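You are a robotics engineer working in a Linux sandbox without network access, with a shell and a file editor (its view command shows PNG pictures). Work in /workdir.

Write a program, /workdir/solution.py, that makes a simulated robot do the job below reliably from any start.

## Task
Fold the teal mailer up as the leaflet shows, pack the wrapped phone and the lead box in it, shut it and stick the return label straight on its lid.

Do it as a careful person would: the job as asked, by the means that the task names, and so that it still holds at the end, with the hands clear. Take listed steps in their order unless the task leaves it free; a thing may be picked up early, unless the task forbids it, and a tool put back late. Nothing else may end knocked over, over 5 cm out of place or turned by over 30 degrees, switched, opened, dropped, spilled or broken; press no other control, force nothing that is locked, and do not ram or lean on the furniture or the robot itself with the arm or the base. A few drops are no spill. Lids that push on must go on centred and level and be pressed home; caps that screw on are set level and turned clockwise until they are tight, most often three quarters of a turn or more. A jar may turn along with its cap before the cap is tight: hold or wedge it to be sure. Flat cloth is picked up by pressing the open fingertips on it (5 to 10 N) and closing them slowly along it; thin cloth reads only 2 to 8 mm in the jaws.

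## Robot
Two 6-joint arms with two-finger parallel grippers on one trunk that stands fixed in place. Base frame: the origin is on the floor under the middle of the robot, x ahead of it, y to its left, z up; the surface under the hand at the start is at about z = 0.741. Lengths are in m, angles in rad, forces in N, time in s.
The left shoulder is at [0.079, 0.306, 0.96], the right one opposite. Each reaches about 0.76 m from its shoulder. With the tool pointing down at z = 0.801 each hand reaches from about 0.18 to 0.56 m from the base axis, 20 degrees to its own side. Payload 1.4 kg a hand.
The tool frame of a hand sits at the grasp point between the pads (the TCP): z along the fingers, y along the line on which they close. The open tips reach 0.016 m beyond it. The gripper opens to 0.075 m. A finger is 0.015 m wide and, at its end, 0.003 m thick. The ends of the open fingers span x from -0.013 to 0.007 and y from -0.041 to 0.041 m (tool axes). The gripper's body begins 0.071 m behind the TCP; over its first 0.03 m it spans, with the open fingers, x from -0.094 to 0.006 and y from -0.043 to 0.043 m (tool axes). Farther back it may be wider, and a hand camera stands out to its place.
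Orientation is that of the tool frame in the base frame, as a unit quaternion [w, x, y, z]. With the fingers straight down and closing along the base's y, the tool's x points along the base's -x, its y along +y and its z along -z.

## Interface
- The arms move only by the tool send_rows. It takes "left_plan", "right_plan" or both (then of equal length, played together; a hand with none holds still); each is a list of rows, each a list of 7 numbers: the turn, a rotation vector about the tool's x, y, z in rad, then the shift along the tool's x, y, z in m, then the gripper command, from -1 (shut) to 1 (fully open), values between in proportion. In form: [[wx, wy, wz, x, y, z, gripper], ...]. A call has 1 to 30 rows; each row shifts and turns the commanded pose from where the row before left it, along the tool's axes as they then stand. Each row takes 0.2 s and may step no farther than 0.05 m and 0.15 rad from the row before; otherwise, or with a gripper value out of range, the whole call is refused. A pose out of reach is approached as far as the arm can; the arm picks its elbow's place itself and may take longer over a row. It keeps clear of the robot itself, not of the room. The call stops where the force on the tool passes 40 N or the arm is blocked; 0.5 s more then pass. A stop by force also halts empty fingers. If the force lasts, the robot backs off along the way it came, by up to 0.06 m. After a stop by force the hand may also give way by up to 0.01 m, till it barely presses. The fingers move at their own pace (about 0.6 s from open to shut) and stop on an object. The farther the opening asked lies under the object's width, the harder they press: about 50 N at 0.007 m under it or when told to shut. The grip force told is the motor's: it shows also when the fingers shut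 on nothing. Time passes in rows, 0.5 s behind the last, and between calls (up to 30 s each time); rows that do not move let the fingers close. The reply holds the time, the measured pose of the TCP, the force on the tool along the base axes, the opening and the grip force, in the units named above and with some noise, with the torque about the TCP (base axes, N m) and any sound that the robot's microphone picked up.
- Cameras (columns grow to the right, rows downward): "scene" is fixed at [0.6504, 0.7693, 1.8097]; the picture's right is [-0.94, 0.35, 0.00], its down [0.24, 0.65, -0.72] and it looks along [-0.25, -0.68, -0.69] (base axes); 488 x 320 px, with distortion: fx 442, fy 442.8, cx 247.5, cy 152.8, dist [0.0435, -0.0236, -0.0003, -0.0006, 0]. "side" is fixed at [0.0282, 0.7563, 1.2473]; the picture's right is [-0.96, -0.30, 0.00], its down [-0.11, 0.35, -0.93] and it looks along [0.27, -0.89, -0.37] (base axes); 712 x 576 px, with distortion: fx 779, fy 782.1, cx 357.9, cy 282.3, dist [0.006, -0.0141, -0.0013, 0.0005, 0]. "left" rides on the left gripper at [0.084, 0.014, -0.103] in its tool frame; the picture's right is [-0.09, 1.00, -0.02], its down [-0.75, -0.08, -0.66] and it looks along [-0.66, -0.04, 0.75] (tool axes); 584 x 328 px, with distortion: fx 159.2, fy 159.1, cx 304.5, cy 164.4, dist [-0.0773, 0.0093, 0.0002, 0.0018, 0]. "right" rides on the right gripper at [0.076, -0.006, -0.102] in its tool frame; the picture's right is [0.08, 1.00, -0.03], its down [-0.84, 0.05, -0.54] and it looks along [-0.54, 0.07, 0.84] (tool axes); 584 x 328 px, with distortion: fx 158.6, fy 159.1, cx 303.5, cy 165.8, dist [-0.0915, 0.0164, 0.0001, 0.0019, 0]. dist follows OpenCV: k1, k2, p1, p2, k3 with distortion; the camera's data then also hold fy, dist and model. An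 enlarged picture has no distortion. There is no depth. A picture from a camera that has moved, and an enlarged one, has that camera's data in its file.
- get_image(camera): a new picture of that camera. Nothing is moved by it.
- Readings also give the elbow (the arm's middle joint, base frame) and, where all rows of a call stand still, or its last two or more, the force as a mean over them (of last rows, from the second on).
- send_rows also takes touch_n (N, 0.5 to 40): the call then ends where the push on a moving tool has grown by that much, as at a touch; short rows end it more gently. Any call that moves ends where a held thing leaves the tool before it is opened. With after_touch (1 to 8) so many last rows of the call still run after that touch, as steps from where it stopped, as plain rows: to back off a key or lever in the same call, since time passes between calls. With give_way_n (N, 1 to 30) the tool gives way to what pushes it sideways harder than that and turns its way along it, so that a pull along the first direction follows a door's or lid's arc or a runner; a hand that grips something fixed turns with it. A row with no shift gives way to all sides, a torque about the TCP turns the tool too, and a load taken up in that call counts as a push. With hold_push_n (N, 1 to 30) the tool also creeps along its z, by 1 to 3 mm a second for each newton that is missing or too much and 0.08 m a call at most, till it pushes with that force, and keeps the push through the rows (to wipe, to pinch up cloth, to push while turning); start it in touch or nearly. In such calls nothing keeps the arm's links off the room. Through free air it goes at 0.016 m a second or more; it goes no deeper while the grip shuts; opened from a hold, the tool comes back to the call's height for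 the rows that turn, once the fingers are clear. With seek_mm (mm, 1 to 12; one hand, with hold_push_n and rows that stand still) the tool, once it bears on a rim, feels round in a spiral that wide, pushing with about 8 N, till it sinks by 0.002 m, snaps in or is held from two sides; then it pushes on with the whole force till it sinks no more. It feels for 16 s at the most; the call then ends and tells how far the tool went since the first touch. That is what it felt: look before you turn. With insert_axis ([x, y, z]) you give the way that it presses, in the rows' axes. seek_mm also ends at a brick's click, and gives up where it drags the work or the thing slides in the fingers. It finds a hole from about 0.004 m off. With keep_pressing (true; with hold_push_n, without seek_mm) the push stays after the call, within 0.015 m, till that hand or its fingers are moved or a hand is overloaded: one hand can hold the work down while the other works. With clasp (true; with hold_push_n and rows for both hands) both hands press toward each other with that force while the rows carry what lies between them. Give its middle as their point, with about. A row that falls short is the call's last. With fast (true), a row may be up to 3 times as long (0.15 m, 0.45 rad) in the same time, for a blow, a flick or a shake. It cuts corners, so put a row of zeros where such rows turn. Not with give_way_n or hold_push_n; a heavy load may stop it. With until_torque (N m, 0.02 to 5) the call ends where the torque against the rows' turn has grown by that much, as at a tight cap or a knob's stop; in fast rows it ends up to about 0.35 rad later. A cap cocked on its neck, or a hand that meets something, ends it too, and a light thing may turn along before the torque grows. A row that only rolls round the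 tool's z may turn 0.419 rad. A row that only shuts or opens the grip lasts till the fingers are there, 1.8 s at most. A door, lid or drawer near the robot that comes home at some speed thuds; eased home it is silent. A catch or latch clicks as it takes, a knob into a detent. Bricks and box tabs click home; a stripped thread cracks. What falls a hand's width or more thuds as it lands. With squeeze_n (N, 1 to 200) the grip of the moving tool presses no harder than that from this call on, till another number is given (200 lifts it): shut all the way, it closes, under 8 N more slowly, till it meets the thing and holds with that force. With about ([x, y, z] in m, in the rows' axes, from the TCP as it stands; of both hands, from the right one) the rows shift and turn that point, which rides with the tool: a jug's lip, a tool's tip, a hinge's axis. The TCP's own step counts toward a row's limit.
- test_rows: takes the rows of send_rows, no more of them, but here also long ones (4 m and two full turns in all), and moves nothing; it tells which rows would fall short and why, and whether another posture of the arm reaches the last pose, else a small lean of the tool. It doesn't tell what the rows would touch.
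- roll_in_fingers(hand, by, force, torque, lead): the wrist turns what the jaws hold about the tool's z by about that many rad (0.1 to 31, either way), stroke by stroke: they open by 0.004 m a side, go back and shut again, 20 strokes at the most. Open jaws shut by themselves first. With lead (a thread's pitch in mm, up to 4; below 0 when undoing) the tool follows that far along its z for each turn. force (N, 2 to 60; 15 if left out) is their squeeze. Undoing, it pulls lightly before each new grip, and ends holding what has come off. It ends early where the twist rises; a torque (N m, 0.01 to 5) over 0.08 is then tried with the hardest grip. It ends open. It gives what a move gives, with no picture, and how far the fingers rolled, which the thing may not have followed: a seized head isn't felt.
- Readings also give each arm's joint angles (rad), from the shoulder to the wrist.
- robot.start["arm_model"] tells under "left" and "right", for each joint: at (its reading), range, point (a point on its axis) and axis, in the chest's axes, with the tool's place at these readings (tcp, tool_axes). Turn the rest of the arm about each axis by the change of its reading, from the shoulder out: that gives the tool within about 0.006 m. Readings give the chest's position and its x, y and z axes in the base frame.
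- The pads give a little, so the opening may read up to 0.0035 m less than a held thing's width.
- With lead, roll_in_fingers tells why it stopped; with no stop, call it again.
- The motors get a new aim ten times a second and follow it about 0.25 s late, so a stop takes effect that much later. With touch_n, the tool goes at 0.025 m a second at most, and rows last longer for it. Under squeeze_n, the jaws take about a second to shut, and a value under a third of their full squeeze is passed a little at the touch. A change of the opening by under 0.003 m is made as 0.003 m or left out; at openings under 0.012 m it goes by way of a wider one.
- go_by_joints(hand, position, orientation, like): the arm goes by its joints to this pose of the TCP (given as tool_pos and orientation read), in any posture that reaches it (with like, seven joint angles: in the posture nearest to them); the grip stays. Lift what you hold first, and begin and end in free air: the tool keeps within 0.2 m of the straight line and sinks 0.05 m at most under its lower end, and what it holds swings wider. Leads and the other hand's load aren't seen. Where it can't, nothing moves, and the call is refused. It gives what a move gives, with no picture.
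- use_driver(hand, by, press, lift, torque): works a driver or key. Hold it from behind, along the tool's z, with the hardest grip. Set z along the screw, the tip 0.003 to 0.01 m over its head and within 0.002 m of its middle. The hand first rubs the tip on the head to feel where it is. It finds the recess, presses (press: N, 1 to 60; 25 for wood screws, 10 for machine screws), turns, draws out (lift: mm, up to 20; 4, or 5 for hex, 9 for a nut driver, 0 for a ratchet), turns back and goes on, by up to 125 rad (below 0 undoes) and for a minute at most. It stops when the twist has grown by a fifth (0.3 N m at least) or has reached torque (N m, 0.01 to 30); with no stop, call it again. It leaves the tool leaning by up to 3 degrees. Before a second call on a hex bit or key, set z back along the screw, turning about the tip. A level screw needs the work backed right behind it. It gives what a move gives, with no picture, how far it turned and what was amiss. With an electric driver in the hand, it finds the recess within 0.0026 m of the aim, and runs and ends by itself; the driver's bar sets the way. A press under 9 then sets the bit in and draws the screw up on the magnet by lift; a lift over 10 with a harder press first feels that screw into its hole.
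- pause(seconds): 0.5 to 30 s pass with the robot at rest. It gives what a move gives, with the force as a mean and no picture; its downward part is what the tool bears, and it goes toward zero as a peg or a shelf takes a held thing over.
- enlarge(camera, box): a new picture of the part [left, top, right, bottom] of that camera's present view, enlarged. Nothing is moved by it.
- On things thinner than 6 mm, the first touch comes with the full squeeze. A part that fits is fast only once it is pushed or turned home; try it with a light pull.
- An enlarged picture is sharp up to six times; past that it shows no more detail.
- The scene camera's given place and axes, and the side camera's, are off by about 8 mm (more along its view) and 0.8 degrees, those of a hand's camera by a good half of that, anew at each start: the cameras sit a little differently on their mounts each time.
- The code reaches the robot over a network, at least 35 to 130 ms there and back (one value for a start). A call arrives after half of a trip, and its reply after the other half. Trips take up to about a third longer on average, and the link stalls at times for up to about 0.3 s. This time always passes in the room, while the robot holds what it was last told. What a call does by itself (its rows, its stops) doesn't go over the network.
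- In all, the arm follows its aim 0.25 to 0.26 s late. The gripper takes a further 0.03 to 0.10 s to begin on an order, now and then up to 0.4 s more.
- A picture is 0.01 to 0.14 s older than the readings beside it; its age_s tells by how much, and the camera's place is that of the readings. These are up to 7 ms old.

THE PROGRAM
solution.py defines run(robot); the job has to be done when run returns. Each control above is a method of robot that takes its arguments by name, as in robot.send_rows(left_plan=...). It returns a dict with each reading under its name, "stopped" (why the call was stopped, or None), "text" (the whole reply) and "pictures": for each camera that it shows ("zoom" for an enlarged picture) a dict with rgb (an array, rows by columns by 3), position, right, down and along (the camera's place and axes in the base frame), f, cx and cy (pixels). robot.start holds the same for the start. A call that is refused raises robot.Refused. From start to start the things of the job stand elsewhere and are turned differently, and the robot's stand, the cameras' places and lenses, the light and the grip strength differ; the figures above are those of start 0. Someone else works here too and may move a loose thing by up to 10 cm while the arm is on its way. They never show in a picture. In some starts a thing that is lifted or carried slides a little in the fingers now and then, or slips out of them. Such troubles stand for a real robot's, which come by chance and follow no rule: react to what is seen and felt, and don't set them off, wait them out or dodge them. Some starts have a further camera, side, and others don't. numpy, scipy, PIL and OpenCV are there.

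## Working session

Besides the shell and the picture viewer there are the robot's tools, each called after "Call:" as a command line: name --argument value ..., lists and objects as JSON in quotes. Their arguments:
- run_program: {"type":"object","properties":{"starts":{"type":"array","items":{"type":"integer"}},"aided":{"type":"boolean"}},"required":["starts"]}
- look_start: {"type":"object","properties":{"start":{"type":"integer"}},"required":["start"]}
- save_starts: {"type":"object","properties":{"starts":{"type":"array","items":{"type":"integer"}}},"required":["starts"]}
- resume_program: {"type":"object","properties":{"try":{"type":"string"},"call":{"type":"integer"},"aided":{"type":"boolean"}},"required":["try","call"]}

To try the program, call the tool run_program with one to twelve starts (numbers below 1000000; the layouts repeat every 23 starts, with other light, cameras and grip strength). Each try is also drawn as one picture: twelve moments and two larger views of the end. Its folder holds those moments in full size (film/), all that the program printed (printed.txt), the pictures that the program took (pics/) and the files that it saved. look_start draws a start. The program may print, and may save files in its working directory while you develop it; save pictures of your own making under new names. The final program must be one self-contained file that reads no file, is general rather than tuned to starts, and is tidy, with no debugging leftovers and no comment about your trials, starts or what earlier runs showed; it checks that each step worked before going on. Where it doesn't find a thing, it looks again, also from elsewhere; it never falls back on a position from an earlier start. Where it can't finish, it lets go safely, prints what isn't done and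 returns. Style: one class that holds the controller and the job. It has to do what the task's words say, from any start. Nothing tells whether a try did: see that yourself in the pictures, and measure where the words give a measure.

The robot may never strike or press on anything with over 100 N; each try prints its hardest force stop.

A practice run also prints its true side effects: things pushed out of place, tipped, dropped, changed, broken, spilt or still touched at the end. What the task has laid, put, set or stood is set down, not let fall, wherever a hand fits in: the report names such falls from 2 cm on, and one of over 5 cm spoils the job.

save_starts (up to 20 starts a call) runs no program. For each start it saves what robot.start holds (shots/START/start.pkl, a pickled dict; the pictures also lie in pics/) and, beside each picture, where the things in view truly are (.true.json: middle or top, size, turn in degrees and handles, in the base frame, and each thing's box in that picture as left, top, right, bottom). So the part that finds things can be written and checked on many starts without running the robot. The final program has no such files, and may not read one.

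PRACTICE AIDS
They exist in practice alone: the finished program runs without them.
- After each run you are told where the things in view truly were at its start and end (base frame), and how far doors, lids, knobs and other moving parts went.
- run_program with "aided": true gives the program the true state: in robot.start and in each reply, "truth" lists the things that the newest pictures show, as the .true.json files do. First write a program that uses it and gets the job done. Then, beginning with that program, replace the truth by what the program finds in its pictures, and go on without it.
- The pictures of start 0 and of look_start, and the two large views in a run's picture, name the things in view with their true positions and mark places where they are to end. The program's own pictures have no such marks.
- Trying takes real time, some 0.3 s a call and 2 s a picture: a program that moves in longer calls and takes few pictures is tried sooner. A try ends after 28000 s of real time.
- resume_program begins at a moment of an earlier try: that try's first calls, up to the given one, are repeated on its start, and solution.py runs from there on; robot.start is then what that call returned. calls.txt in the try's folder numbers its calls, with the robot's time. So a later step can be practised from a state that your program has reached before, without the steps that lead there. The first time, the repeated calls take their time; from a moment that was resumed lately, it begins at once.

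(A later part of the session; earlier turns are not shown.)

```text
truly, parts that move: teal mailer right wall top turns from 90 (shut) to 0 (open) degrees: 0 at the start, 0 to 100.7 on the way, 88.1 at the end; teal mailer right inner wall turns from 90 (shut) to 0 (open) degrees: 0 at the start, 0 to 107.3 on the way, 91.9 at the end; teal mailer right outer wall turns from 90 (shut) to 0 (open) degrees: -0 at the start, -0 to 90.4 on the way, 89.6 at the end; teal mailer right front ear turns from 90 (shut) to 0 (open) degrees: -0 at the start, -5.9 to 149.4 on the way, 89.5 at the end; teal mailer right back ear turns from 90 (shut) to 0 (open) degrees: 0 at the start, -9 to 147.8 on the way, 89.5 at the end; teal mailer front wall turns from 90 (shut) to 0 (open) degrees: 0 at the start, -0.1 to 140.6 on the way, 89.4 at the end; teal mailer back wall turns from 90 (shut) to 0 (open) degrees: -0 at the start, -0 to 151 on the way, 90.7 at the end; teal mailer right lid wing turns from 90 (shut) to 0 (open) degrees: 0 at the start, -3.3 to 163.9 on the way, 94.1 at the end

start 5: the program ran to its end; ended at 1155 s after 719 calls; force stops 0; side effects: none; picture: runs/111_start5/film.png
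truly, at the start (base frame, m): teal mailer middle [0.491, 0.044, 0.747], turned -100.0 degrees; wrapped phone middle [0.649, 0.201, 0.756], turned -59.0 degrees; teal mailer inside top [0.495, 0.043, 0.748], turned -100.0 degrees; lead box middle [0.503, 0.232, 0.758], turned 179.0 degrees; return label middle [0.56, -0.257, 0.821], turned -119.0 degrees; teal mailer right front ear middle [0.39, -0.053, 0.748], turned to -0.0 degrees (shut 90.0, open 0.0); teal mailer right inner wall middle [0.46, -0.136, 0.747], turned to -0.0 degrees (shut 90.0, open 0.0); teal mailer right wall top middle [0.465, -0.105, 0.747], turned to -0.0 degrees (shut 90.0, open 0.0); teal mailer right outer wall middle [0.471, -0.074, 0.747], turned to -0.0 degrees (shut 90.0, open 0.0); teal mailer front wall middle [0.408, 0.058, 0.747], turned to 0.0 degrees (shut 90.0, open 0.0); teal mailer right back ear middle [0.554, -0.082, 0.747], turned to 0.0 degrees (shut 90.0, open 0.0); teal mailer back wall middle [0.575, 0.029, 0.747], turned to -0.0 degrees (shut 90.0, open 0.0); teal mailer left front ear middle [0.428, 0.169, 0.747], turned to -0.0 degrees (shut 90.0, open 0.0); label feeder middle [0.593, -0.275, 0.784], turned -119.0 degrees; teal mailer right lid wing middle [0.641, -0.088, 0.748], turned to 0.0 degrees (shut 90.0, open 0.0); teal mailer left outer wall middle [0.512, 0.162, 0.747], turned to -0.0 degrees (shut 90.0, open 0.0)
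truly, at the end (base frame, m): teal mailer middle [0.465, 0.108, 0.747], turned -93.0 degrees; wrapped phone middle [0.463, 0.11, 0.757], turned -94.0 degrees; teal mailer inside top [0.469, 0.108, 0.748], turned -93.0 degrees; lead box middle [0.459, 0.11, 0.775], turned 90.0 degrees; return label middle [0.467, 0.097, 0.805], turned -92.0 degrees; teal mailer left wall top middle [0.47, 0.196, 0.805], turned to 88.3 degrees (shut 90.0, open 0.0); teal mailer right wall top middle [0.46, 0.019, 0.805], turned to 88.5 degrees (shut 90.0, open 0.0); teal mailer left front ear middle [0.439, 0.198, 0.775], turned to 89.5 degrees (shut 90.0, open 0.0); teal mailer right front ear middle [0.429, 0.021, 0.775], turned to 89.5 degrees (shut 90.0, open 0.0); teal mailer left outer wall middle [0.471, 0.199, 0.777], turned to 89.6 degrees (shut 90.0, open 0.0); teal mailer right outer wall middle [0.46, 0.017, 0.777], turned to 89.6 degrees (shut 90.0, open 0.0); teal mailer left lid wing middle [0.47, 0.19, 0.782], turned to 89.6 degrees (shut 90.0, open 0.0); teal mailer left inner wall middle [0.47, 0.194, 0.777], turned to 91.6 degrees (shut 90.0, open 0.0); teal mailer right lid wing middle [0.46, 0.025, 0.782], turned to 89.7 degrees (shut 90.0, open 0.0); teal mailer right inner wall middle [0.46, 0.022, 0.777], turned to 91.4 degrees (shut 90.0, open 0.0); teal mailer left back ear middle [0.501, 0.195, 0.774], turned to 89.5 degrees (shut 90.0, open 0.0)
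truly, parts that move: teal mailer right front ear turns from 90 (shut) to 0 (open) degrees: -0 at the start, -11.1 to 148.3 on the way, 89.5 at the end; teal mailer right inner wall turns from 90 (shut) to 0 (open) degrees: -0 at the start, -0 to 104.7 on the way, 91.4 at the end; teal mailer right wall top turns from 90 (shut) to 0 (open) degrees: -0 at the start, -0 to 100.8 on the way, 88.5 at the end; teal mailer right outer wall turns from 90 (shut) to 0 (open) degrees: -0 at the start, -0 to 90.4 on the way, 89.6 at the end; teal mailer front wall turns from 90 (shut) to 0 (open) degrees: 0 at the start, 0 to 143.2 on the way, 89.4 at the end; teal mailer right back ear turns from 90 (shut) to 0 (open) degrees: 0 at the start, -8.3 to 145.7 on the way, 89.5 at the end; teal mailer back wall turns from 90 (shut) to 0 (open) degrees: -0 at the start, -0 to 150.6 on the way, 90.7 at the end; teal mailer left front ear turns from 90 (shut) to 0 (open) degrees: -0 at the start, -11.1 to 150.1 on the way, 89.5 at the end

start 7: the program ran to its end; ended at 1063 s after 752 calls; force stops 0; side effects: none; picture: runs/111_start7/film.png
truly, at the start (base frame, m): teal mailer middle [0.333, 0.009, 0.749], turned -100.0 degrees; wrapped phone middle [0.435, 0.205, 0.758], turned -160.0 degrees; teal mailer inside top [0.336, 0.008, 0.75], turned -100.0 degrees; lead box middle [0.236, 0.217, 0.757], turned -21.0 degrees; return label middle [0.515, -0.289, 0.823], turned -116.0 degrees; teal mailer left front ear middle [0.27, 0.134, 0.749], turned to -0.0 degrees (shut 90.0, open 0.0); teal mailer left outer wall middle [0.353, 0.127, 0.749], turned to -0.0 degrees (shut 90.0, open 0.0); teal mailer left wall top middle [0.359, 0.158, 0.749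], turned to -0.0 degrees (shut 90.0, open 0.0); teal mailer left inner wall middle [0.364, 0.188, 0.749], turned to 0.0 degrees (shut 90.0, open 0.0); teal mailer front wall middle [0.249, 0.023, 0.749], turned to -0.0 degrees (shut 90.0, open 0.0); teal mailer left back ear middle [0.434, 0.106, 0.749], turned to 0.0 degrees (shut 90.0, open 0.0); teal mailer right front ear middle [0.231, -0.088, 0.749], turned to -0.0 degrees (shut 90.0, open 0.0); teal mailer right outer wall middle [0.312, -0.109, 0.749], turned to -0.0 degrees (shut 90.0, open 0.0); teal mailer right wall top middle [0.306, -0.14, 0.749], turned to -0.0 degrees (shut 90.0, open 0.0); teal mailer right inner wall middle [0.301, -0.171, 0.749], turned to -0.0 degrees (shut 90.0, open 0.0); teal mailer back wall middle [0.416, -0.006, 0.749], turned to 0.0 degrees (shut 90.0, open 0.0)
truly, at the end (base frame, m): teal mailer middle [0.437, 0.111, 0.749], turned -98.0 degrees; wrapped phone middle [0.407, 0.417, 0.756], turned -92.0 degrees; teal mailer inside top [0.441, 0.111, 0.75], turned -98.0 degrees; lead box middle [0.308, 0.412, 0.757], turned -92.0 degrees; return label middle [0.515, -0.289, 0.823], turned -116.0 degrees; teal mailer left wall top middle [0.454, 0.238, 0.796], turned to 31.3 degrees (shut 90.0, open 0.0); teal mailer left inner wall middle [0.451, 0.212, 0.81], turned to 75.4 degrees (shut 90.0, open 0.0); teal mailer left front ear middle [0.413, 0.206, 0.78], turned to 86.0 degrees (shut 90.0, open 0.0); teal mailer right inner wall middle [0.413, -0.069, 0.75], turned to 0.8 degrees (shut 90.0, open 0.0); teal mailer right front ear middle [0.389, 0.027, 0.78], turned to 86.2 degrees (shut 90.0, open 0.0); teal mailer right wall top middle [0.417, -0.039, 0.749],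 turned to 0.8 degrees (shut 90.0, open 0.0); teal mailer left outer wall middle [0.452, 0.22, 0.772], turned to 50.9 degrees (shut 90.0, open 0.0); teal mailer right lid wing middle [0.491, -0.001, 0.863], turned to -1.0 degrees (shut 90.0, open 0.0); teal mailer left lid wing middle [0.52, 0.205, 0.863], turned to -4.7 degrees (shut 90.0, open 0.0); teal mailer right outer wall middle [0.421, -0.008, 0.749], turned to 0.3 degrees (shut 90.0, open 0.0); teal mailer right back ear middle [0.459, 0.016, 0.779], turned to 83.7 degrees (shut 90.0, open 0.0)
truly, parts that move: teal mailer left front ear turns from 90 (shut) to 0 (open) degrees: -0 at the start, -2.3 to 151.3 on the way, 86 at the end; teal mailer left outer wall turns from 90 (shut) to 0 (open) degrees: -0 at the start, -0 to 92.4 on the way, 50.9 at the end; teal mailer left wall top turns from 90 (shut) to 0 (open) degrees: -0 at the start, -0 to 68.1 on the way, 31.3 at the end; teal mailer left inner wall turns from 90 (shut) to 0 (open) degrees: 0 at the start, 0 to 126.1 on the way, 75.4 at the end; teal mailer front wall turns from 90 (shut) to 0 (open) degrees: -0 at the start, -0 to 137.5 on the way, 79.7 at the end; teal mailer left back ear turns from 90 (shut) to 0 (open) degrees: 0 at the start, -17.6 to 151.5 on the way, 86.6 at the end; teal mailer right front ear turns from 90 (shut) to 0 (open) degrees: -0 at the start, -0.8 to 149.8 on the way, 86.2 at the end; teal mailer right outer wall turns from 90 (shut) to 0 (open) degrees: -0 at the start, -0 to 10.4 on the way, 0.3 at the end

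start 9: the program ran to its end; ended at 828 s after 531 calls; force stops 1, the hardest at 40 N; side effects: mailer is still touched; mailer right front ear is still touched; mailer right back ear is still touched; mailer right side is still touched; picture: runs/111_start9/film.png
truly, at the start (base frame, m): teal mailer middle [0.28, -0.035, 0.745], turned -114.0 degrees; wrapped phone middle [0.454, 0.212, 0.752], turned -122.0 degrees; teal mailer inside top [0.284, -0.037, 0.746], turned -114.0 degrees; lead box middle [0.306, 0.288, 0.754], turned -31.0 degrees; return label middle [0.339, -0.304, 0.819], turned -105.0 degrees; teal mailer right back ear middle [0.31, -0.173, 0.745], turned to 0.0 degrees (shut 90.0, open 0.0); teal mailer left inner wall middle [0.354, 0.131, 0.745], turned to 0.0 degrees (shut 90.0, open 0.0); teal mailer left wall top middle [0.342, 0.103, 0.745], turned to 0.0 degrees (shut 90.0, open 0.0); teal mailer right outer wall middle [0.231, -0.145, 0.745], turned to -0.0 degrees (shut 90.0, open 0.0); teal mailer left front ear middle [0.25, 0.102, 0.745], turned to -0.0 degrees (shut 90.0, open 0.0); teal mailer left outer wall middle [0.329, 0.074, 0.745], turned to -0.0 degrees (shut 90.0, open 0.0); teal mailer right wall top middle [0.218, -0.174, 0.745], turned to 0.0 degrees (shut 90.0, open 0.0); teal mailer back wall middle [0.358, -0.07, 0.745], turned to -0.0 degrees (shut 90.0, open 0.0); teal mailer right lid wing middle [0.393, -0.2, 0.745], turned to 0.0 degrees (shut 90.0, open 0.0); teal mailer right inner wall middle [0.206, -0.202, 0.745], turned to 0.0 degrees (shut 90.0, open 0.0); teal mailer lid middle [0.434, -0.104, 0.745], turned to -0.0 degrees (shut 90.0, open 0.0)
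truly, at the end (base frame, m): teal mailer middle [0.453, 0.106, 0.745], turned -92.0 degrees; wrapped phone middle [0.408, 0.417, 0.752], turned -90.0 degrees; teal mailer inside top [0.457, 0.106, 0.746], turned -92.0 degrees; lead box middle [0.307, 0.413, 0.754], turned -90.0 degrees; return label middle [0.339, -0.304, 0.819], turned -105.0 degrees; teal mailer right front ear middle [0.419, 0.018, 0.773], turned to 89.9 degrees (shut 90.0, open 0.0); teal mailer right outer wall middle [0.45, -0.014, 0.745], turned to -0.0 degrees (shut 90.0, open 0.0); teal mailer right back ear middle [0.482, 0.017, 0.772], turned to 89.9 degrees (shut 90.0, open 0.0); teal mailer right wall top middle [0.449, -0.045, 0.745], turned to 0.9 degrees (shut 90.0, open 0.0); teal mailer right inner wall middle [0.448, -0.076, 0.746], turned to 0.9 degrees (shut 90.0, open 0.0); teal mailer front wall middle [0.397, 0.107, 0.774], turned to 88.7 degrees (shut 90.0, open 0.0); teal mailer back wall middle [0.509, 0.104, 0.774], turned to 91.0 degrees (shut 90.0, open 0.0); teal mailer right lid wing middle [0.505, 0.0, 0.859], turned to -1.1 degrees (shut 90.0, open 0.0); teal mailer lid middle [0.507, 0.104, 0.858], turned to 0.1 degrees (shut 90.0, open 0.0); teal mailer left wall top middle [0.457, 0.234, 0.792], turned to 35.7 degrees (shut 90.0, open 0.0); teal mailer left inner wall middle [0.456, 0.208, 0.806], turned to 70.7 degrees (shut 90.0, open 0.0)
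truly, parts that move: teal mailer right back ear turns from 90 (shut) to 0 (open) degrees: 0 at the start, -8.9 to 145.4 on the way, 89.9 at the end; teal mailer left inner wall turns from 90 (shut) to 0 (open) degrees: 0 at the start, 0 to 119 on the way, 70.7 at the end; teal mailer left wall top turns from 90 (shut) to 0 (open) degrees: 0 at the start, 0 to 67.7 on the way, 35.7 at the end; teal mailer right outer wall turns from 90 (shut) to 0 (open) degrees: -0 at the start, -0 to 10.4 on the way, -0 at the end; teal mailer left front ear turns from 90 (shut) to 0 (open) degrees: -0 at the start, -2.7 to 153.3 on the way, 87.4 at the end; teal mailer left outer wall turns from 90 (shut) to 0 (open) degrees: -0 at the start, -0 to 90.3 on the way, 51.3 at the end; teal mailer right wall top turns from 90 (shut) to 0 (open) degrees: 0 at the start, 0 to 3 on the way, 0.9 at the end; teal mailer back wall turns from 90 (shut) to 0 (open) degrees: -0 at the start, -0 to 150.9 on the way, 91 at the end

start 13: the program ran to its end; ended at 1145 s after 832 calls; force stops 0; side effects: none; picture: runs/111_start13/film.png
truly, at the start (base frame, m): teal mailer middle [0.369, -0.085, 0.74], turned -91.0 degrees; wrapped phone middle [0.63, 0.156, 0.747], turned -166.0 degrees; teal mailer inside top [0.373, -0.085, 0.741], turned -91.0 degrees; lead box middle [0.42, 0.243, 0.748], turned -94.0 degrees; return label middle [0.586, -0.318, 0.814], turned -114.0 degrees; teal mailer left inner wall middle [0.371, 0.097, 0.74], turned to 0.0 degrees (shut 90.0, open 0.0); teal mailer left wall top middle [0.371, 0.066, 0.74], turned to 0.0 degrees (shut 90.0, open 0.0); teal mailer left front ear middle [0.287, 0.029, 0.74], turned to -0.0 degrees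 (shut 90.0, open 0.0); teal mailer left outer wall middle [0.37, 0.035, 0.74], turned to -0.0 degrees (shut 90.0, open 0.0); teal mailer left back ear middle [0.453, 0.027, 0.74], turned to 0.0 degrees (shut 90.0, open 0.0); teal mailer front wall middle [0.284, -0.084, 0.74], turned to 0.0 degrees (shut 90.0, open 0.0); green wide plug middle [0.412, -0.484, 0.743], turned -176.0 degrees; teal mailer left lid wing middle [0.54, 0.017, 0.74], turned to 0.0 degrees (shut 90.0, open 0.0); teal mailer back wall middle [0.454, -0.086, 0.74], turned to -0.0 degrees (shut 90.0, open 0.0); green small plug middle [0.447, -0.534, 0.743], turned -166.0 degrees; teal mailer right inner wall middle [0.366, -0.267, 0.74], turned to 0.0 degrees (shut 90.0, open 0.0)
truly, at the end (base frame, m): teal mailer middle [0.45, 0.118, 0.74], turned -88.0 degrees; wrapped phone middle [0.406, 0.404, 0.747], turned -91.0 degrees; teal mailer inside top [0.454, 0.119, 0.741], turned -88.0 degrees; lead box middle [0.309, 0.396, 0.748], turned -91.0 degrees; return label middle [0.586, -0.318, 0.814], turned -114.0 degrees; teal mailer left inner wall middle [0.444, 0.294, 0.763], turned to -0.5 degrees (shut 90.0, open 0.0); teal mailer left front ear middle [0.412, 0.207, 0.77], turned to 87.2 degrees (shut 90.0, open 0.0); teal mailer left wall top middle [0.445, 0.269, 0.745], turned to 33.0 degrees (shut 90.0, open 0.0); teal mailer right front ear middle [0.419, 0.027, 0.77], turned to 85.9 degrees (shut 90.0, open 0.0); teal mailer left lid wing middle [0.51, 0.225, 0.854], turned to 1.9 degrees (shut 90.0, open 0.0); teal mailer right inner wall middle [0.457, -0.064, 0.741], turned to 0.9 degrees (shut 90.0, open 0.0); teal mailer left outer wall middle [0.446, 0.238, 0.742], turned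 to 3.4 degrees (shut 90.0, open 0.0); teal mailer right wall top middle [0.456, -0.033, 0.74], turned to 1.1 degrees (shut 90.0, open 0.0); teal mailer right lid wing middle [0.519, 0.017, 0.854], turned to -0.9 degrees (shut 90.0, open 0.0); teal mailer left back ear middle [0.483, 0.219, 0.769], turned to 64.6 degrees (shut 90.0, open 0.0); teal mailer right outer wall middle [0.454, -0.002, 0.74], turned to -0.0 degrees (shut 90.0, open 0.0)
truly, parts that move: teal mailer left inner wall turns from 90 (shut) to 0 (open) degrees: 0 at the start, -0.8 to 14.1 on the way, -0.5 at the end; teal mailer left wall top turns from 90 (shut) to 0 (open) degrees: 0 at the start, 0 to 34.8 on the way, 33 at the end; teal mailer left front ear turns from 90 (shut) to 0 (open) degrees: -0 at the start, -12.8 to 152.5 on the way, 87.2 at the end; teal mailer left outer wall turns from 90 (shut) to 0 (open) degrees: -0 at the start, -0 to 5.4 on the way, 3.4 at the end; teal mailer left back ear turns from 90 (shut) to 0 (open) degrees: 0 at the start, -22.5 to 133.1 on the way, 64.6 at the end; teal mailer front wall turns from 90 (shut) to 0 (open) degrees: 0 at the start, 0 to 144.1 on the way, 83.5 at the end; teal mailer left lid wing turns from 90 (shut) to 0 (open) degrees: 0 at the start, -27.4 to 29.2 on the way, 1.9 at the end; teal mailer back wall turns from 90 (shut) to 0 (open) degrees: -0 at the start, -0 to 151.4 on the way, 85.4 at the end

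start 14: the program ran to its end; ended at 1167 s after 744 calls; force stops 0; side effects: none; picture: runs/111_start14/film.png
truly, at the start (base frame, m): teal mailer middle [0.36, -0.04, 0.737], turned -100.0 degrees; wrapped phone middle [0.601, 0.161, 0.744], turned -140.0 degrees; teal mailer inside top [0.364, -0.041, 0.738], turned -100.0 degrees; lead box middle [0.392, 0.243, 0.745], turned -154.0 degrees; return label middle [0.521, -0.296, 0.811], turned -110.0 degrees; teal mailer left front ear middle [0.297, 0.085, 0.737], turned to -0.0 degrees (shut 90.0, open 0.0); teal mailer right outer wall middle [0.339, -0.159, 0.737], turned to -0.0 degrees (shut 90.0, open 0.0); teal mailer right front ear middle [0.258, -0.137, 0.737], turned to -0.0 degrees (shut 90.0, open 0.0); teal mailer left wall top middle [0.386, 0.109, 0.737], turned to 0.0 degrees (shut 90.0, open 0.0); teal mailer right wall top middle [0.334, -0.189, 0.737], turned to 0.0 degrees (shut 90.0, open 0.0); teal mailer left outer wall middle [0.381, 0.078, 0.737], turned to -0.0 degrees (shut 90.0, open 0.0); teal mailer left inner wall middle [0.391, 0.139, 0.737], turned to 0.0 degrees (shut 90.0, open 0.0); teal mailer front wall middle [0.277, -0.026, 0.737], turned to 0.0 degrees (shut 90.0, open 0.0); teal mailer right inner wall middle [0.329, -0.22, 0.737], turned to 0.0 degrees (shut 90.0, open 0.0); teal mailer right back ear middle [0.423, -0.166, 0.737], turned to 0.0 degrees (shut 90.0, open 0.0); teal mailer back wall middle [0.444, -0.055, 0.737], turned to -0.0 degrees (shut 90.0, open 0.0)
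truly, at the end (base frame, m): teal mailer middle [0.42, 0.115, 0.737], turned -90.0 degrees; wrapped phone middle [0.413, 0.12, 0.746], turned -89.0 degrees; teal mailer inside top [0.424, 0.115, 0.738], turned -90.0 degrees; lead box middle [0.415, 0.12, 0.764], turned -89.0 degrees; return label middle [0.422, 0.1, 0.794], turned -89.0 degrees; teal mailer right wall top middle [0.419, 0.026, 0.795], turned to 88.7 degrees (shut 90.0, open 0.0); teal mailer left wall top middle [0.42, 0.204, 0.795], turned to 87.9 degrees (shut 90.0, open 0.0); teal mailer right front ear middle [0.387, 0.026, 0.764], turned to 89.5 degrees (shut 90.0, open 0.0); teal mailer left front ear middle [0.388, 0.204, 0.764], turned to 89.5 degrees (shut 90.0, open 0.0); teal mailer right outer wall middle [0.419, 0.024, 0.766], turned to 89.6 degrees (shut 90.0, open 0.0); teal mailer left outer wall middle [0.42, 0.206, 0.766], turned to 89.6 degrees (shut 90.0, open 0.0); teal mailer right lid wing middle [0.419, 0.032, 0.771], turned to 90.1 degrees (shut 90.0, open 0.0); teal mailer right inner wall middle [0.419, 0.029, 0.766], turned to 91.2 degrees (shut 90.0, open 0.0); teal mailer left lid wing middle [0.42, 0.198, 0.771], turned to 89.8 degrees (shut 90.0, open 0.0); teal mailer left inner wall middle [0.42, 0.201, 0.766], turned to 92.0 degrees (shut 90.0, open 0.0); teal mailer right back ear middle [0.45, 0.026, 0.764], turned to 89.5 degrees (shut 90.0, open 0.0)
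truly, parts that move: teal mailer left front ear turns from 90 (shut) to 0 (open) degrees: -0 at the start, -13.4 to 149.2 on the way, 89.5 at the end; teal mailer right outer wall turns from 90 (shut) to 0 (open) degrees: -0 at the start, -0 to 90.4 on the way, 89.6 at the end; teal mailer right front ear turns from 90 (shut) to 0 (open) degrees: -0 at the start, -13.4 to 148.8 on the way, 89.5 at the end; teal mailer left wall top turns from 90 (shut) to 0 (open) degrees: 0 at the start, 0 to 101.8 on the way, 87.9 at the end; teal mailer right wall top turns from 90 (shut) to 0 (open) degrees: 0 at the start, 0 to 102.3 on the way, 88.7 at the end; teal mailer left outer wall turns from 90 (shut) to 0 (open) degrees: -0 at the start, -0 to 90.4 on the way, 89.6 at the end; teal mailer left inner wall turns from 90 (shut) to 0 (open) degrees: 0 at the start, 0 to 108.3 on the way, 92 at the end; teal mailer front wall turns from 90 (shut) to 0 (open) degrees: 0 at the start, 0 to 144.4 on the way, 89.4 at the end

start 15: the program ran to its end; ended at 1011 s after 656 calls; force stops 0; side effects: mailer leaflet is still touched; picture: runs/111_start15/film.png
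truly, at the start (base frame, m): teal mailer middle [0.271, -0.124, 0.732], turned -86.0 degrees; wrapped phone middle [0.458, 0.111, 0.739], turned -6.0 degrees; teal mailer inside top [0.275, -0.124, 0.733], turned -86.0 degrees; lead box middle [0.359, 0.219, 0.741], turned -130.0 degrees; return label middle [0.378, -0.382, 0.806], turned -110.0 degrees; teal mailer right outer wall middle [0.28, -0.244, 0.732], turned to -0.0 degrees (shut 90.0, open 0.0); teal mailer right wall top middle [0.283, -0.275, 0.732], turned to 0.0 degrees (shut 90.0, open 0.0); teal mailer right back ear middle [0.363, -0.23, 0.732], turned to 0.0 degrees (shut 90.0, open 0.0); teal mailer right inner wall middle [0.285, -0.306, 0.732], turned to 0.0 degrees (shut 90.0, open 0.0); teal mailer left inner wall middle [0.257, 0.058, 0.732], turned to 0.0 degrees (shut 90.0, open 0.0); teal mailer left wall top middle [0.259, 0.027, 0.732], turned to 0.0 degrees (shut 90.0, open 0.0); teal mailer left outer wall middle [0.262, -0.004, 0.732], turned to -0.0 degrees (shut 90.0, open 0.0); teal mailer right front ear middle [0.197, -0.243, 0.732], turned to -0.0 degrees (shut 90.0, open 0.0); teal mailer left back ear middle [0.345, -0.005, 0.732], turned to 0.0 degrees (shut 90.0, open 0.0); label feeder middle [0.414, -0.395, 0.768], turned -110.0 degrees; teal mailer back wall middle [0.356, -0.117, 0.732], turned to -0.0 degrees (shut 90.0, open 0.0)
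truly, at the end (base frame, m): teal mailer middle [0.458, 0.073, 0.732], turned -87.0 degrees; wrapped phone middle [0.456, 0.076, 0.741], turned -89.0 degrees; teal mailer inside top [0.462, 0.073, 0.733], turned -87.0 degrees; lead box middle [0.45, 0.076, 0.76], turned -85.0 degrees; return label middle [0.378, -0.382, 0.806], turned -110.0 degrees; teal mailer tuck flap middle [0.489, 0.075, 0.915], turned to 50.6 degrees (shut 90.0, open 0.0); teal mailer right lid wing middle [0.495, -0.008, 0.845], turned to 89.6 degrees (shut 90.0, open 0.0); teal mailer lid middle [0.512, 0.076, 0.845], turned to 1.4 degrees (shut 90.0, open 0.0); teal mailer right wall top middle [0.463, -0.015, 0.79], turned to 88.9 degrees (shut 90.0, open 0.0); teal mailer right back ear middle [0.494, -0.014, 0.759], turned to 89.5 degrees (shut 90.0, open 0.0); mailer leaflet middle [0.668, -0.127, 0.863], turned -92.0 degrees; teal mailer right outer wall middle [0.463, -0.018, 0.761], turned to 89.6 degrees (shut 90.0, open 0.0); teal mailer right inner wall middle [0.463, -0.013, 0.761], turned to 91.2 degrees (shut 90.0, open 0.0); teal mailer left lid wing middle [0.485, 0.158, 0.845], turned to 89.5 degrees (shut 90.0, open 0.0); teal mailer right front ear middle [0.432, -0.017, 0.759], turned to 89.5 degrees (shut 90.0, open 0.0); teal mailer back wall middle [0.514, 0.076, 0.761], turned to 90.6 degrees (shut 90.0, open 0.0)
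truly, parts that move: teal mailer right outer wall turns from 90 (shut) to 0 (open) degrees: -0 at the start, -0 to 90.4 on the way, 89.6 at the end; teal mailer right wall top turns from 90 (shut) to 0 (open) degrees: 0 at the start, 0 to 101.2 on the way, 88.9 at the end; teal mailer right back ear turns from 90 (shut) to 0 (open) degrees: 0 at the start, -9.1 to 148.6 on the way, 89.5 at the end; teal mailer right inner wall turns from 90 (shut) to 0 (open) degrees: 0 at the start, 0 to 108.1 on the way, 91.2 at the end; teal mailer left inner wall turns from 90 (shut) to 0 (open) degrees: 0 at the start, 0 to 106 on the way, 90.9 at the end; teal mailer left wall top turns from 90 (shut) to 0 (open) degrees: 0 at the start, 0 to 98.3 on the way, 89.1 at the end; teal mailer left outer wall turns from 90 (shut) to 0 (open) degrees: -0 at the start, -0 to 90.4 on the way, 89.6 at the end; teal mailer right front ear turns from 90 (shut) to 0 (open) degrees: -0 at the start, -12.7 to 147.8 on the way, 89.5 at the end

start 18: the program ran to its end; ended at 938 s after 674 calls; force stops 1, the hardest at 40 N; side effects: mailer is still touched; mailer right front ear is still touched; mailer right back ear is still touched; mailer right side is still touched; mailer left inner is still touched; picture: runs/111_start18/film.png
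truly, at the start (base frame, m): teal mailer middle [0.338, -0.105, 0.734], turned -84.0 degrees; wrapped phone middle [0.634, 0.13, 0.741], turned 22.0 degrees; teal mailer inside top [0.342, -0.104, 0.735], turned -84.0 degrees; lead box middle [0.483, 0.156, 0.743], turned -136.0 degrees; return label middle [0.488, -0.373, 0.808], turned -86.0 degrees; teal mailer right outer wall middle [0.351, -0.224, 0.734], turned to -0.0 degrees (shut 90.0, open 0.0); teal mailer right wall top middle [0.354, -0.255, 0.734], turned to 0.0 degrees (shut 90.0, open 0.0); teal mailer right front ear middle [0.267, -0.226, 0.734], turned to -0.0 degrees (shut 90.0, open 0.0); teal mailer right inner wall middle [0.358, -0.286, 0.734], turned to 0.0 degrees (shut 90.0, open 0.0); teal mailer right back ear middle [0.433, -0.208, 0.734], turned to 0.0 degrees (shut 90.0, open 0.0); teal mailer front wall middle [0.254, -0.114, 0.734], turned to 0.0 degrees (shut 90.0, open 0.0); teal mailer back wall middle [0.422, -0.095, 0.734], turned to -0.0 degrees (shut 90.0, open 0.0); teal mailer right lid wing middle [0.519, -0.189, 0.734], turned to 0.0 degrees (shut 90.0, open 0.0); teal mailer lid middle [0.506, -0.086, 0.734], turned to -0.0 degrees (shut 90.0, open 0.0); label feeder middle [0.526, -0.37, 0.77], turned -86.0 degrees; teal mailer left outer wall middle [0.324, 0.015, 0.734], turned to -0.0 degrees (shut 90.0, open 0.0)
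truly, at the end (base frame, m): teal mailer middle [0.464, 0.072, 0.734], turned -103.0 degrees; wrapped phone middle [0.407, 0.384, 0.741], turned 89.0 degrees; teal mailer inside top [0.468, 0.071, 0.735], turned -103.0 degrees; lead box middle [0.307, 0.377, 0.743], turned -91.0 degrees; return label middle [0.488, -0.373, 0.808], turned -86.0 degrees; teal mailer left inner wall middle [0.483, 0.153, 0.766], turned to 114.0 degrees (shut 90.0, open 0.0); teal mailer left outer wall middle [0.484, 0.161, 0.763], turned to 89.8 degrees (shut 90.0, open 0.0); teal mailer left front ear middle [0.454, 0.165, 0.761], turned to 89.5 degrees (shut 90.0, open 0.0); teal mailer left wall top middle [0.484, 0.159, 0.793], turned to 59.1 degrees (shut 90.0, open 0.0); teal mailer right front ear middle [0.414, -0.008, 0.761], turned to 88.2 degrees (shut 90.0, open 0.0); teal mailer right back ear middle [0.474, -0.021, 0.761], turned to 88.5 degrees (shut 90.0, open 0.0); teal mailer right outer wall middle [0.437, -0.045, 0.734], turned to -0.0 degrees (shut 90.0, open 0.0); teal mailer left back ear middle [0.514, 0.152, 0.761], turned to 89.5 degrees (shut 90.0, open 0.0); teal mailer right wall top middle [0.43, -0.075, 0.734], turned to 0.7 degrees (shut 90.0, open 0.0); teal mailer right inner wall middle [0.423, -0.105, 0.735], turned to 0.8 degrees (shut 90.0, open 0.0); teal mailer front wall middle [0.41, 0.085, 0.762], turned to 91.0 degrees (shut 90.0, open 0.0)
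truly, parts that move: teal mailer right outer wall turns from 90 (shut) to 0 (open) degrees: -0 at the start, -0 to 10.8 on the way, -0 at the end; teal mailer right wall top turns from 90 (shut) to 0 (open) degrees: 0 at the start, 0 to 2.9 on the way, 0.7 at the end; teal mailer right front ear turns from 90 (shut) to 0 (open) degrees: -0 at the start, -11.3 to 150.4 on the way, 88.2 at the end; teal mailer right inner wall turns from 90 (shut) to 0 (open) degrees: 0 at the start, 0 to 2.4 on the way, 0.8 at the end; teal mailer right back ear turns from 90 (shut) to 0 (open) degrees: 0 at the start, -8.4 to 152 on the way, 88.5 at the end; teal mailer front wall turns from 90 (shut) to 0 (open) degrees: 0 at the start, 0 to 143.3 on the way, 91 at the end; teal mailer back wall turns from 90 (shut) to 0 (open) degrees: -0 at the start, -0 to 150.5 on the way, 87.3 at the end; teal mailer right lid wing turns from 90 (shut) to 0 (open) degrees: 0 at the start, -3.9 to 0.4 on the way, -0.9 at the end

start 19: the program ran to its end; ended at 1192 s after 838 calls; force stops 0; side effects: none; picture: runs/111_start19/film.png
truly, at the start (base frame, m): teal mailer middle [0.451, -0.035, 0.749], turned -102.0 degrees; wrapped phone middle [0.607, 0.134, 0.757], turned -123.0 degrees; teal mailer inside top [0.455, -0.035, 0.75], turned -102.0 degrees; lead box middle [0.342, 0.175, 0.757], turned -96.0 degrees; return label middle [0.564, -0.318, 0.823], turned -109.0 degrees; teal mailer left front ear middle [0.392, 0.093, 0.749], turned to -0.0 degrees (shut 90.0, open 0.0); teal mailer right front ear middle [0.346, -0.128, 0.749], turned to -0.0 degrees (shut 90.0, open 0.0); teal mailer front wall middle [0.368, -0.017, 0.749], turned to 0.0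 degrees (shut 90.0, open 0.0); teal mailer right wall top middle [0.42, -0.183, 0.749], turned to -0.0 degrees (shut 90.0, open 0.0); teal mailer right outer wall middle [0.426, -0.152, 0.749], turned to -0.0 degrees (shut 90.0, open 0.0); teal mailer right inner wall middle [0.413, -0.213, 0.749], turned to -0.0 degrees (shut 90.0, open 0.0); teal mailer left outer wall middle [0.475, 0.083, 0.749], turned to -0.0 degrees (shut 90.0, open 0.0); teal mailer left wall top middle [0.482, 0.113, 0.749], turned to -0.0 degrees (shut 90.0, open 0.0); teal mailer left inner wall middle [0.488, 0.144, 0.749], turned to -0.0 degrees (shut 90.0, open 0.0); teal mailer right back ear middle [0.509, -0.162, 0.749], turned to 0.0 degrees (shut 90.0, open 0.0); teal mailer left back ear middle [0.556, 0.059, 0.749], turned to -0.0 degrees (shut 90.0, open 0.0)
truly, at the end (base frame, m): teal mailer middle [0.436, 0.11, 0.749], turned -91.0 degrees; wrapped phone middle [0.475, 0.399, 0.756], turned -90.0 degrees; teal mailer inside top [0.44, 0.11, 0.75], turned -91.0 degrees; lead box middle [0.374, 0.396, 0.757], turned -90.0 degrees; return label middle [0.564, -0.318, 0.823], turned -109.0 degrees; teal mailer left wall top middle [0.437, 0.237, 0.797], turned to 38.2 degrees (shut 90.0, open 0.0); teal mailer left inner wall middle [0.437, 0.21, 0.808], turned to 71.0 degrees (shut 90.0, open 0.0); teal mailer left front ear middle [0.402, 0.2, 0.779], turned to 86.8 degrees (shut 90.0, open 0.0); teal mailer left outer wall middle [0.437, 0.219, 0.772], turned to 51.5 degrees (shut 90.0, open 0.0); teal mailer right front ear middle [0.399, 0.019, 0.779], turned to 82.8 degrees (shut 90.0, open 0.0); teal mailer right inner wall middle [0.433, -0.072, 0.749], turned to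 0.4 degrees (shut 90.0, open 0.0); teal mailer left lid wing middle [0.502, 0.213, 0.863], turned to -0.1 degrees (shut 90.0, open 0.0); teal mailer right wall top middle [0.433, -0.042, 0.749], turned to 0.4 degrees (shut 90.0, open 0.0); teal mailer right lid wing middle [0.5, 0.004, 0.863], turned to -1.1 degrees (shut 90.0, open 0.0); teal mailer right outer wall middle [0.434, -0.01, 0.749], turned to 0.0 degrees (shut 90.0, open 0.0); teal mailer left back ear middle [0.471, 0.2, 0.778], turned to 84.0 degrees (shut 90.0, open 0.0)
truly, parts that move: teal mailer left front ear turns from 90 (shut) to 0 (open) degrees: -0 at the start, -8.1 to 151.2 on the way, 86.8 at the end; teal mailer right front ear turns from 90 (shut) to 0 (open) degrees: -0 at the start, -8.1 to 144.6 on the way, 82.8 at the end; teal mailer front wall turns from 90 (shut) to 0 (open) degrees: 0 at the start, 0 to 141.7 on the way, 82.5 at the end; teal mailer right wall top turns from 90 (shut) to 0 (open) degrees: -0 at the start, -0 to 2.9 on the way, 0.4 at the end; teal mailer right outer wall turns from 90 (shut) to 0 (open) degrees: -0 at the start, -0 to 10.6 on the way, 0 at the end; teal mailer right inner wall turns from 90 (shut) to 0 (open) degrees: -0 at the start, -0 to 2.4 on the way, 0.4 at the end; teal mailer left outer wall turns from 90 (shut) to 0 (open) degrees: -0 at the start, -0 to 90.6 on the way, 51.5 at the end; teal mailer left wall top turns from 90 (shut) to 0 (open) degrees: -0 at the start, -0 to 72.5 on the way, 38.2 at the end

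start 21: the program ran to its end; ended at 49 s after 44 calls; force stops 0; side effects: none; picture: runs/111_start21/film.png
truly, at the start (base frame, m): teal mailer middle [0.448, -0.014, 0.731], turned -89.0 degrees; wrapped phone middle [0.748, 0.244, 0.739], turned 77.0 degrees; teal mailer inside top [0.452, -0.014, 0.732], turned -89.0 degrees; lead box middle [0.568, 0.214, 0.74], turned 52.0 degrees; return label middle [0.58, -0.275, 0.805], turned -62.0 degrees; teal mailer right front ear middle [0.367, -0.128, 0.731], turned to -0.0 degrees (shut 90.0, open 0.0); teal mailer front wall middle [0.364, -0.015, 0.731], turned to 0.0 degrees (shut 90.0, open 0.0); teal mailer right outer wall middle [0.45, -0.134, 0.731], turned to -0.0 degrees (shut 90.0, open 0.0); teal mailer right wall top middle [0.451, -0.165, 0.731], turned to 0.0 degrees (shut 90.0, open 0.0); teal mailer right inner wall middle [0.451, -0.196, 0.731], turned to 0.0 degrees (shut 90.0, open 0.0); teal mailer left front ear middle [0.363, 0.098, 0.731], turned to -0.0 degrees (shut 90.0, open 0.0); teal mailer right back ear middle [0.533, -0.126, 0.731], turned to 0.0 degrees (shut 90.0, open 0.0); teal mailer back wall middle [0.533, -0.013, 0.731], turned to -0.0 degrees (shut 90.0, open 0.0); teal mailer left outer wall middle [0.446, 0.106, 0.731], turned to -0.0 degrees (shut 90.0, open 0.0); teal mailer left wall top middle [0.446, 0.137, 0.731], turned to 0.0 degrees (shut 90.0, open 0.0); teal mailer left back ear middle [0.53, 0.1, 0.731], turned to 0.0 degrees (shut 90.0, open 0.0)
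truly, at the end (base frame, m): teal mailer middle [0.448, -0.014, 0.731], turned -89.0 degrees; wrapped phone middle [0.748, 0.244, 0.739], turned 77.0 degrees; teal mailer inside top [0.452, -0.014, 0.732], turned -89.0 degrees; lead box middle [0.568, 0.214, 0.74], turned 52.0 degrees; return label middle [0.58, -0.275, 0.805], turned -62.0 degrees; teal mailer right outer wall middle [0.45, -0.134, 0.731], turned to -0.0 degrees (shut 90.0, open 0.0); teal mailer right wall top middle [0.451, -0.165, 0.731], turned to 0.0 degrees (shut 90.0, open 0.0); teal mailer right back ear middle [0.533, -0.126, 0.731], turned to 0.0 degrees (shut 90.0, open 0.0); teal mailer right inner wall middle [0.451, -0.196, 0.731], turned to 0.0 degrees (shut 90.0, open 0.0); teal mailer right front ear middle [0.367, -0.128, 0.731], turned to -0.0 degrees (shut 90.0, open 0.0); teal mailer back wall middle [0.533, -0.013, 0.731], turned to -0.0 degrees (shut 90.0, open 0.0); teal mailer front wall middle [0.364, -0.015, 0.731], turned to 0.0 degrees (shut 90.0, open 0.0); teal mailer right lid wing middle [0.62, -0.116, 0.731], turned to 0.0 degrees (shut 90.0, open 0.0); teal mailer lid middle [0.617, -0.011, 0.731], turned to -0.0 degrees (shut 90.0, open 0.0); label feeder middle [0.613, -0.258, 0.768], turned -62.0 degrees; teal mailer left outer wall middle [0.446, 0.106, 0.731], turned to -0.0 degrees (shut 90.0, open 0.0)
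truly, parts that move: teal mailer right front ear turns from 90 (shut) to 0 (open) degrees: -0 at the start, -0 to -0 on the way, -0 at the end; teal mailer front wall turns from 90 (shut) to 0 (open) degrees: 0 at the start, 0 to 0 on the way, 0 at the end; teal mailer right outer wall turns from 90 (shut) to 0 (open) degrees: -0 at the start, -0 to -0 on the way, -0 at the end; teal mailer right wall top turns from 90 (shut) to 0 (open) degrees: 0 at the start, 0 to 0 on the way, 0 at the end; teal mailer right inner wall turns from 90 (shut) to 0 (open) degrees: 0 at the start, 0 to 0 on the way, 0 at the end; teal mailer left front ear turns from 90 (shut) to 0 (open) degrees: -0 at the start, -0 to -0 on the way, -0 at the end; teal mailer right back ear turns from 90 (shut) to 0 (open) degrees: 0 at the start, 0 to 0 on the way, 0 at the end; teal mailer back wall turns from 90 (shut) to 0 (open) degrees: -0 at the start, -0 to -0 on the way, -0 at the end
```

```bash
cd /workdir; for d in runs/111_*; do echo -n "${d##*/}: "; grep -o "TRIAL.*\|FAILED.*" $d/out.txt | tr '\n' ' ' | cut -c1-210; echo; sed -n '/checkpoint ears/,/checkpoint sl/p' $d/out.txt | grep -v watch | grep -A1 " set " | grep -o "set [0-9.]* . ([^)]*)\|fw=[0-9()]* bw=[0-9()]*" | sed 's/set \([0-9.]*\) . ([^,]*,[^,]*,\([^)]*\))/; h\2/; s/fw=//; s/ bw=/\//' | tr '\n' ' ' | cut -c1-140; echo; done | grep .
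```

```text
111_start0: FAILED Unfinished('the left outer wall would not stay folded') [('sl', 1831), ('insist', 1796)] 
; h10.2 82/83 85(86)/88(88) ; h14.0 ; h10.0 82/84 83(85)/87(88) ; h10.5 82/84 84(86)/88(88) ; h14.0 ; h6.5 82/84 80(82)/84(84) ; h12.9 82/84
111_start13: FAILED Unfinished('the left outer wall would not stay folded') [('sl', 1831), ('insist', 1796)] 
; h8.9 84/80 85(87)/83(84) ; h9.9 84/84 82(83)/82(83) ; h15.0 84/83 87(89)/92(92) ; h9.1 83/82 82(83)/82(82) ; h15.2 84/82 87(89)/88(88) ; h
111_start14: 
; h9.3 84/84 82(84)/88(89) ; h10.1 84/84 83(84)/88(89) ; h11.2 84/84 89(91)/90(91) ; h8.8 84/84 83(85)/84(85) ; h7.0 84/84 84(85)/85(85) 
111_start15: FAILED RuntimeError('force stop') [('lid', 1861), ('insist', 1788), ('shut_lid', 1623), ('move', 415), ('move_both', 1947), ('move_both', 425), ('send', 486), ('call', 411), ('g', 1919)] 
; h10.6 84/84 83(84)/88(88) ; h7.2 84/84 84(85)/86(86) 
111_start18: TRIAL low FAILED RuntimeError('force stop') [('sl', 1831), ('insist', 1788), ('fold_side', 1518), ('lock_side', 1546), ('pinch_ears', 1469), ('move', 415), ('move_both', 1947), ('move_both', 425), ('send', 486)
; h6.0 83/81 ; h14.7 ; h8.9 83/84 83(84)/85(86) ; h9.5 83/84 85(86)/87(88) ; h14.7 ; h9.1 83/84 83(85)/86(86) ; h9.5 83/84 84(86)/87(87) ; h
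111_start19: TRIAL low FAILED Unfinished('the left outer wall would not stay folded') [('sl', 1831), ('insist', 1796)] 
; h6.5 82/82 ; h12.0 ; h8.2 82/86 81(82)/92(92) ; h10.0 81/86 81(82)/90(90) ; h7.7 82/86 83(84)/89(89) ; h7.9 82/86 84(85)/89(89) ; h12.3 ; 
111_start21: FAILED Unfinished("a place is out of the right arm's reach") [('calibrate', 902), ('calibrate_arm', 886), ('tour', 878), ('move', 415), ('move_both', 1947), ('move_both', 424), ('track', 449)] 
111_start3: TRIAL low FAILED Unfinished('the left outer wall would not stay folded') [('sl', 1831), ('insist', 1796)] 
; h4.7 83/80 ; h13.9 ; h10.4 83/83 82(84)/88(89) ; h9.4 83/83 84(85)/86(87) ; h13.7 ; h10.4 83/83 82(83)/90(91) ; h7.5 83/83 83(84)/83(83) ;
111_start4: 
; h9.5 82/82 80(82)/81(82) ; h12.3 82/82 86(87)/88(89) 
111_start5: 
; h8.0 83/80 82(83)/80(80) ; h14.5 83/80 88(89)/89(89) 
111_start7: TRIAL low FAILED Unfinished('the left outer wall would not stay folded') [('sl', 1831), ('insist', 1796)] 
; h6.3 80/80 ; h15.9 ; h7.3 80/84 79(80)/83(84) ; h12.7 80/84 85(86)/91(91) ; h14.2 80/84 81(82)/89(89) ; h12.6 80/84 86(87)/89(90) ; h11.0 
111_start9: TRIAL low FAILED RuntimeError('force stop') [('sl', 1831), ('insist', 1788), ('fold_side', 1504), ('take_side', 1484), ('pinch_ears', 1469), ('move', 415), ('move_both', 1947), ('move_both', 425), ('send', 486)
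; h5.4 81/83 ; h18.4 ; h9.2 81/83 79(81)/83(83) ; h14.3 81/83 87(88)/91(91) ; h12.9 81/84 80(82)/86(86) ; h14.4 81/84 80(81)/85(85) ; h15.3 
```

```bash
cd /workdir; dev/S 111_start0 ears fail . 170 | grep -v watch | head -42
```

```text
# 111_start0
[364] look 278 0.65 [424.  58.] -91.6 fw=80(82) bw=70(70)
[370] look 222 0.52 [425.  58.] -91.7 fw=80(81) bw=70(70)
[374] look 245 0.57 [420.  58.] -91.5 fw=87(89) bw=70(69)
[380]  (1,-1,0) yaw -0 fw=89 bw=92
[380] drawn r (88.5,17.6,26.7) miss (-0,-1,-3) F (-2,3,3) gap 1.9 
[393] look 405 0.47 [418.  59.] -91.7 fw=83 bw=83
[395] look 315 0.73 [419.  58.] -92.0 fw=81(82) bw=83(83)
[397] look 276 0.64 [419.  58.] -92.0 fw=81(82) bw=83(83)
[399] set 10.0 r (88.3,8.6,10.2) miss (-1,-0,0) F (3,-2,2) gap 20.4 fw=82 bw=83 lfe=89 rfe=84 rbe=87
[402] look 281 0.66 [419.  59.] -92.4 fw=85(86) bw=88(88)
[412]  (5,-0,0) yaw -1 fw=86 lwt=26 rfe=90
[412] bent l (47.0,-11.9,55.2) miss (1,-4,-4) F (1,1,2) gap 55.0 
[421]  (0,-1,0) yaw -1 fw=87 lwt=26
[421] down l (88.6,-3.9,12.9) miss (-2,-2,-5) F (-0,1,11) gap 1.9 
[429]  (0,-1,0) yaw -1 fw=87 lwt=26
[429] down l (88.8,-5.2,11.6) miss (-2,-3,-6) F (0,2,14) gap 1.7 
[439] set 15.0 r (86.2,7.5,14.0) miss (-3,-2,-1) F (-2,0,-2) gap 19.7 fw=82 lfe=89 lbe=78 low=4 lwt=26 rfe=85 rbe=87
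[448]  (-3,0,0) yaw -2 fw=92 lwt=26
[448] down l (93.1,-8.4,9.7) miss (2,-6,-8) F (-0,0,21) gap 1.4 
[456]  (-3,0,0) yaw -2 fw=92 lwt=26
[456] down l (94.2,-10.8,5.5) miss (3,-9,-13) F (1,1,23) gap 1.2 
[470] look 520 0.60 [421.  63.] -94.1 fw=80 bw=84 lbe=90(77) lwt=0(26)
[472] look 259 0.60 [422.  61.] -94.1 fw=80(82) bw=83(84)
[474] look 221 0.51 [422.  61.] -94.1 fw=80(82) bw=83(84)
[476] set 10.0 r (88.0,9.2,10.0) miss (-1,0,0) F (2,-2,2) gap 19.9 fw=82 bw=84 lfe=88 rfe=85 rbe=87
[479] look 217 0.51 [423.  62.] -95.1 fw=83(85) bw=87(88)
[486] set 10.7 r (87.2,9.1,10.5) miss (-2,0,-0) F (0,0,-1) gap 19.7 fw=82 bw=84 lfe=88 rfe=85 rbe=87
[489] look 218 0.51 [425.  64.] -96.5 fw=84(86) bw=88(88)
[499]  (3,-1,0) yaw -1 fw=86 lbe=78 lwt=29
[499] bent l (47.3,-11.5,55.4) miss (1,-4,-4) F (1,-1,1) gap 55.2 
[508]  (1,-1,0) yaw -1 fw=86 lbe=78 lwt=29
[508] down l (89.0,-9.7,6.5) miss (-2,-8,-12) F (-1,4,8) gap 2.2 
[516]  (1,-1,0) yaw -1 fw=86 lbe=78 lwt=29
[516] down l (88.7,-13.8,3.8) miss (-2,-12,-14) F (-1,4,11) gap 1.7 
[524] set 15.0 r (88.0,6.6,14.0) miss (-1,-2,-1) F (0,-0,-2) gap 19.7 fw=82 lfe=89 lbe=78 low=5 lwt=29 rfe=85 rbe=87
[533]  (-1,-1,0) yaw -1 fw=92 lbe=77 lwt=28
[533] down l (91.6,-10.2,12.5) miss (1,-8,-5) F (-0,-2,24) gap 1.4 
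[541]  (-1,-1,0) yaw -1 fw=92 lbe=77 lwt=28
[541] down l (92.2,-11.2,11.2) miss (1,-9,-7) F (-1,-2,27) gap 1.2 
[555] look 478 0.56 [425.  67.] -98.1 fw=80 bw=84 lbe=90(77) lwt=0(28)
[557] look 251 0.58 [426.  65.] -98.1 fw=80(82) bw=83(84)
```

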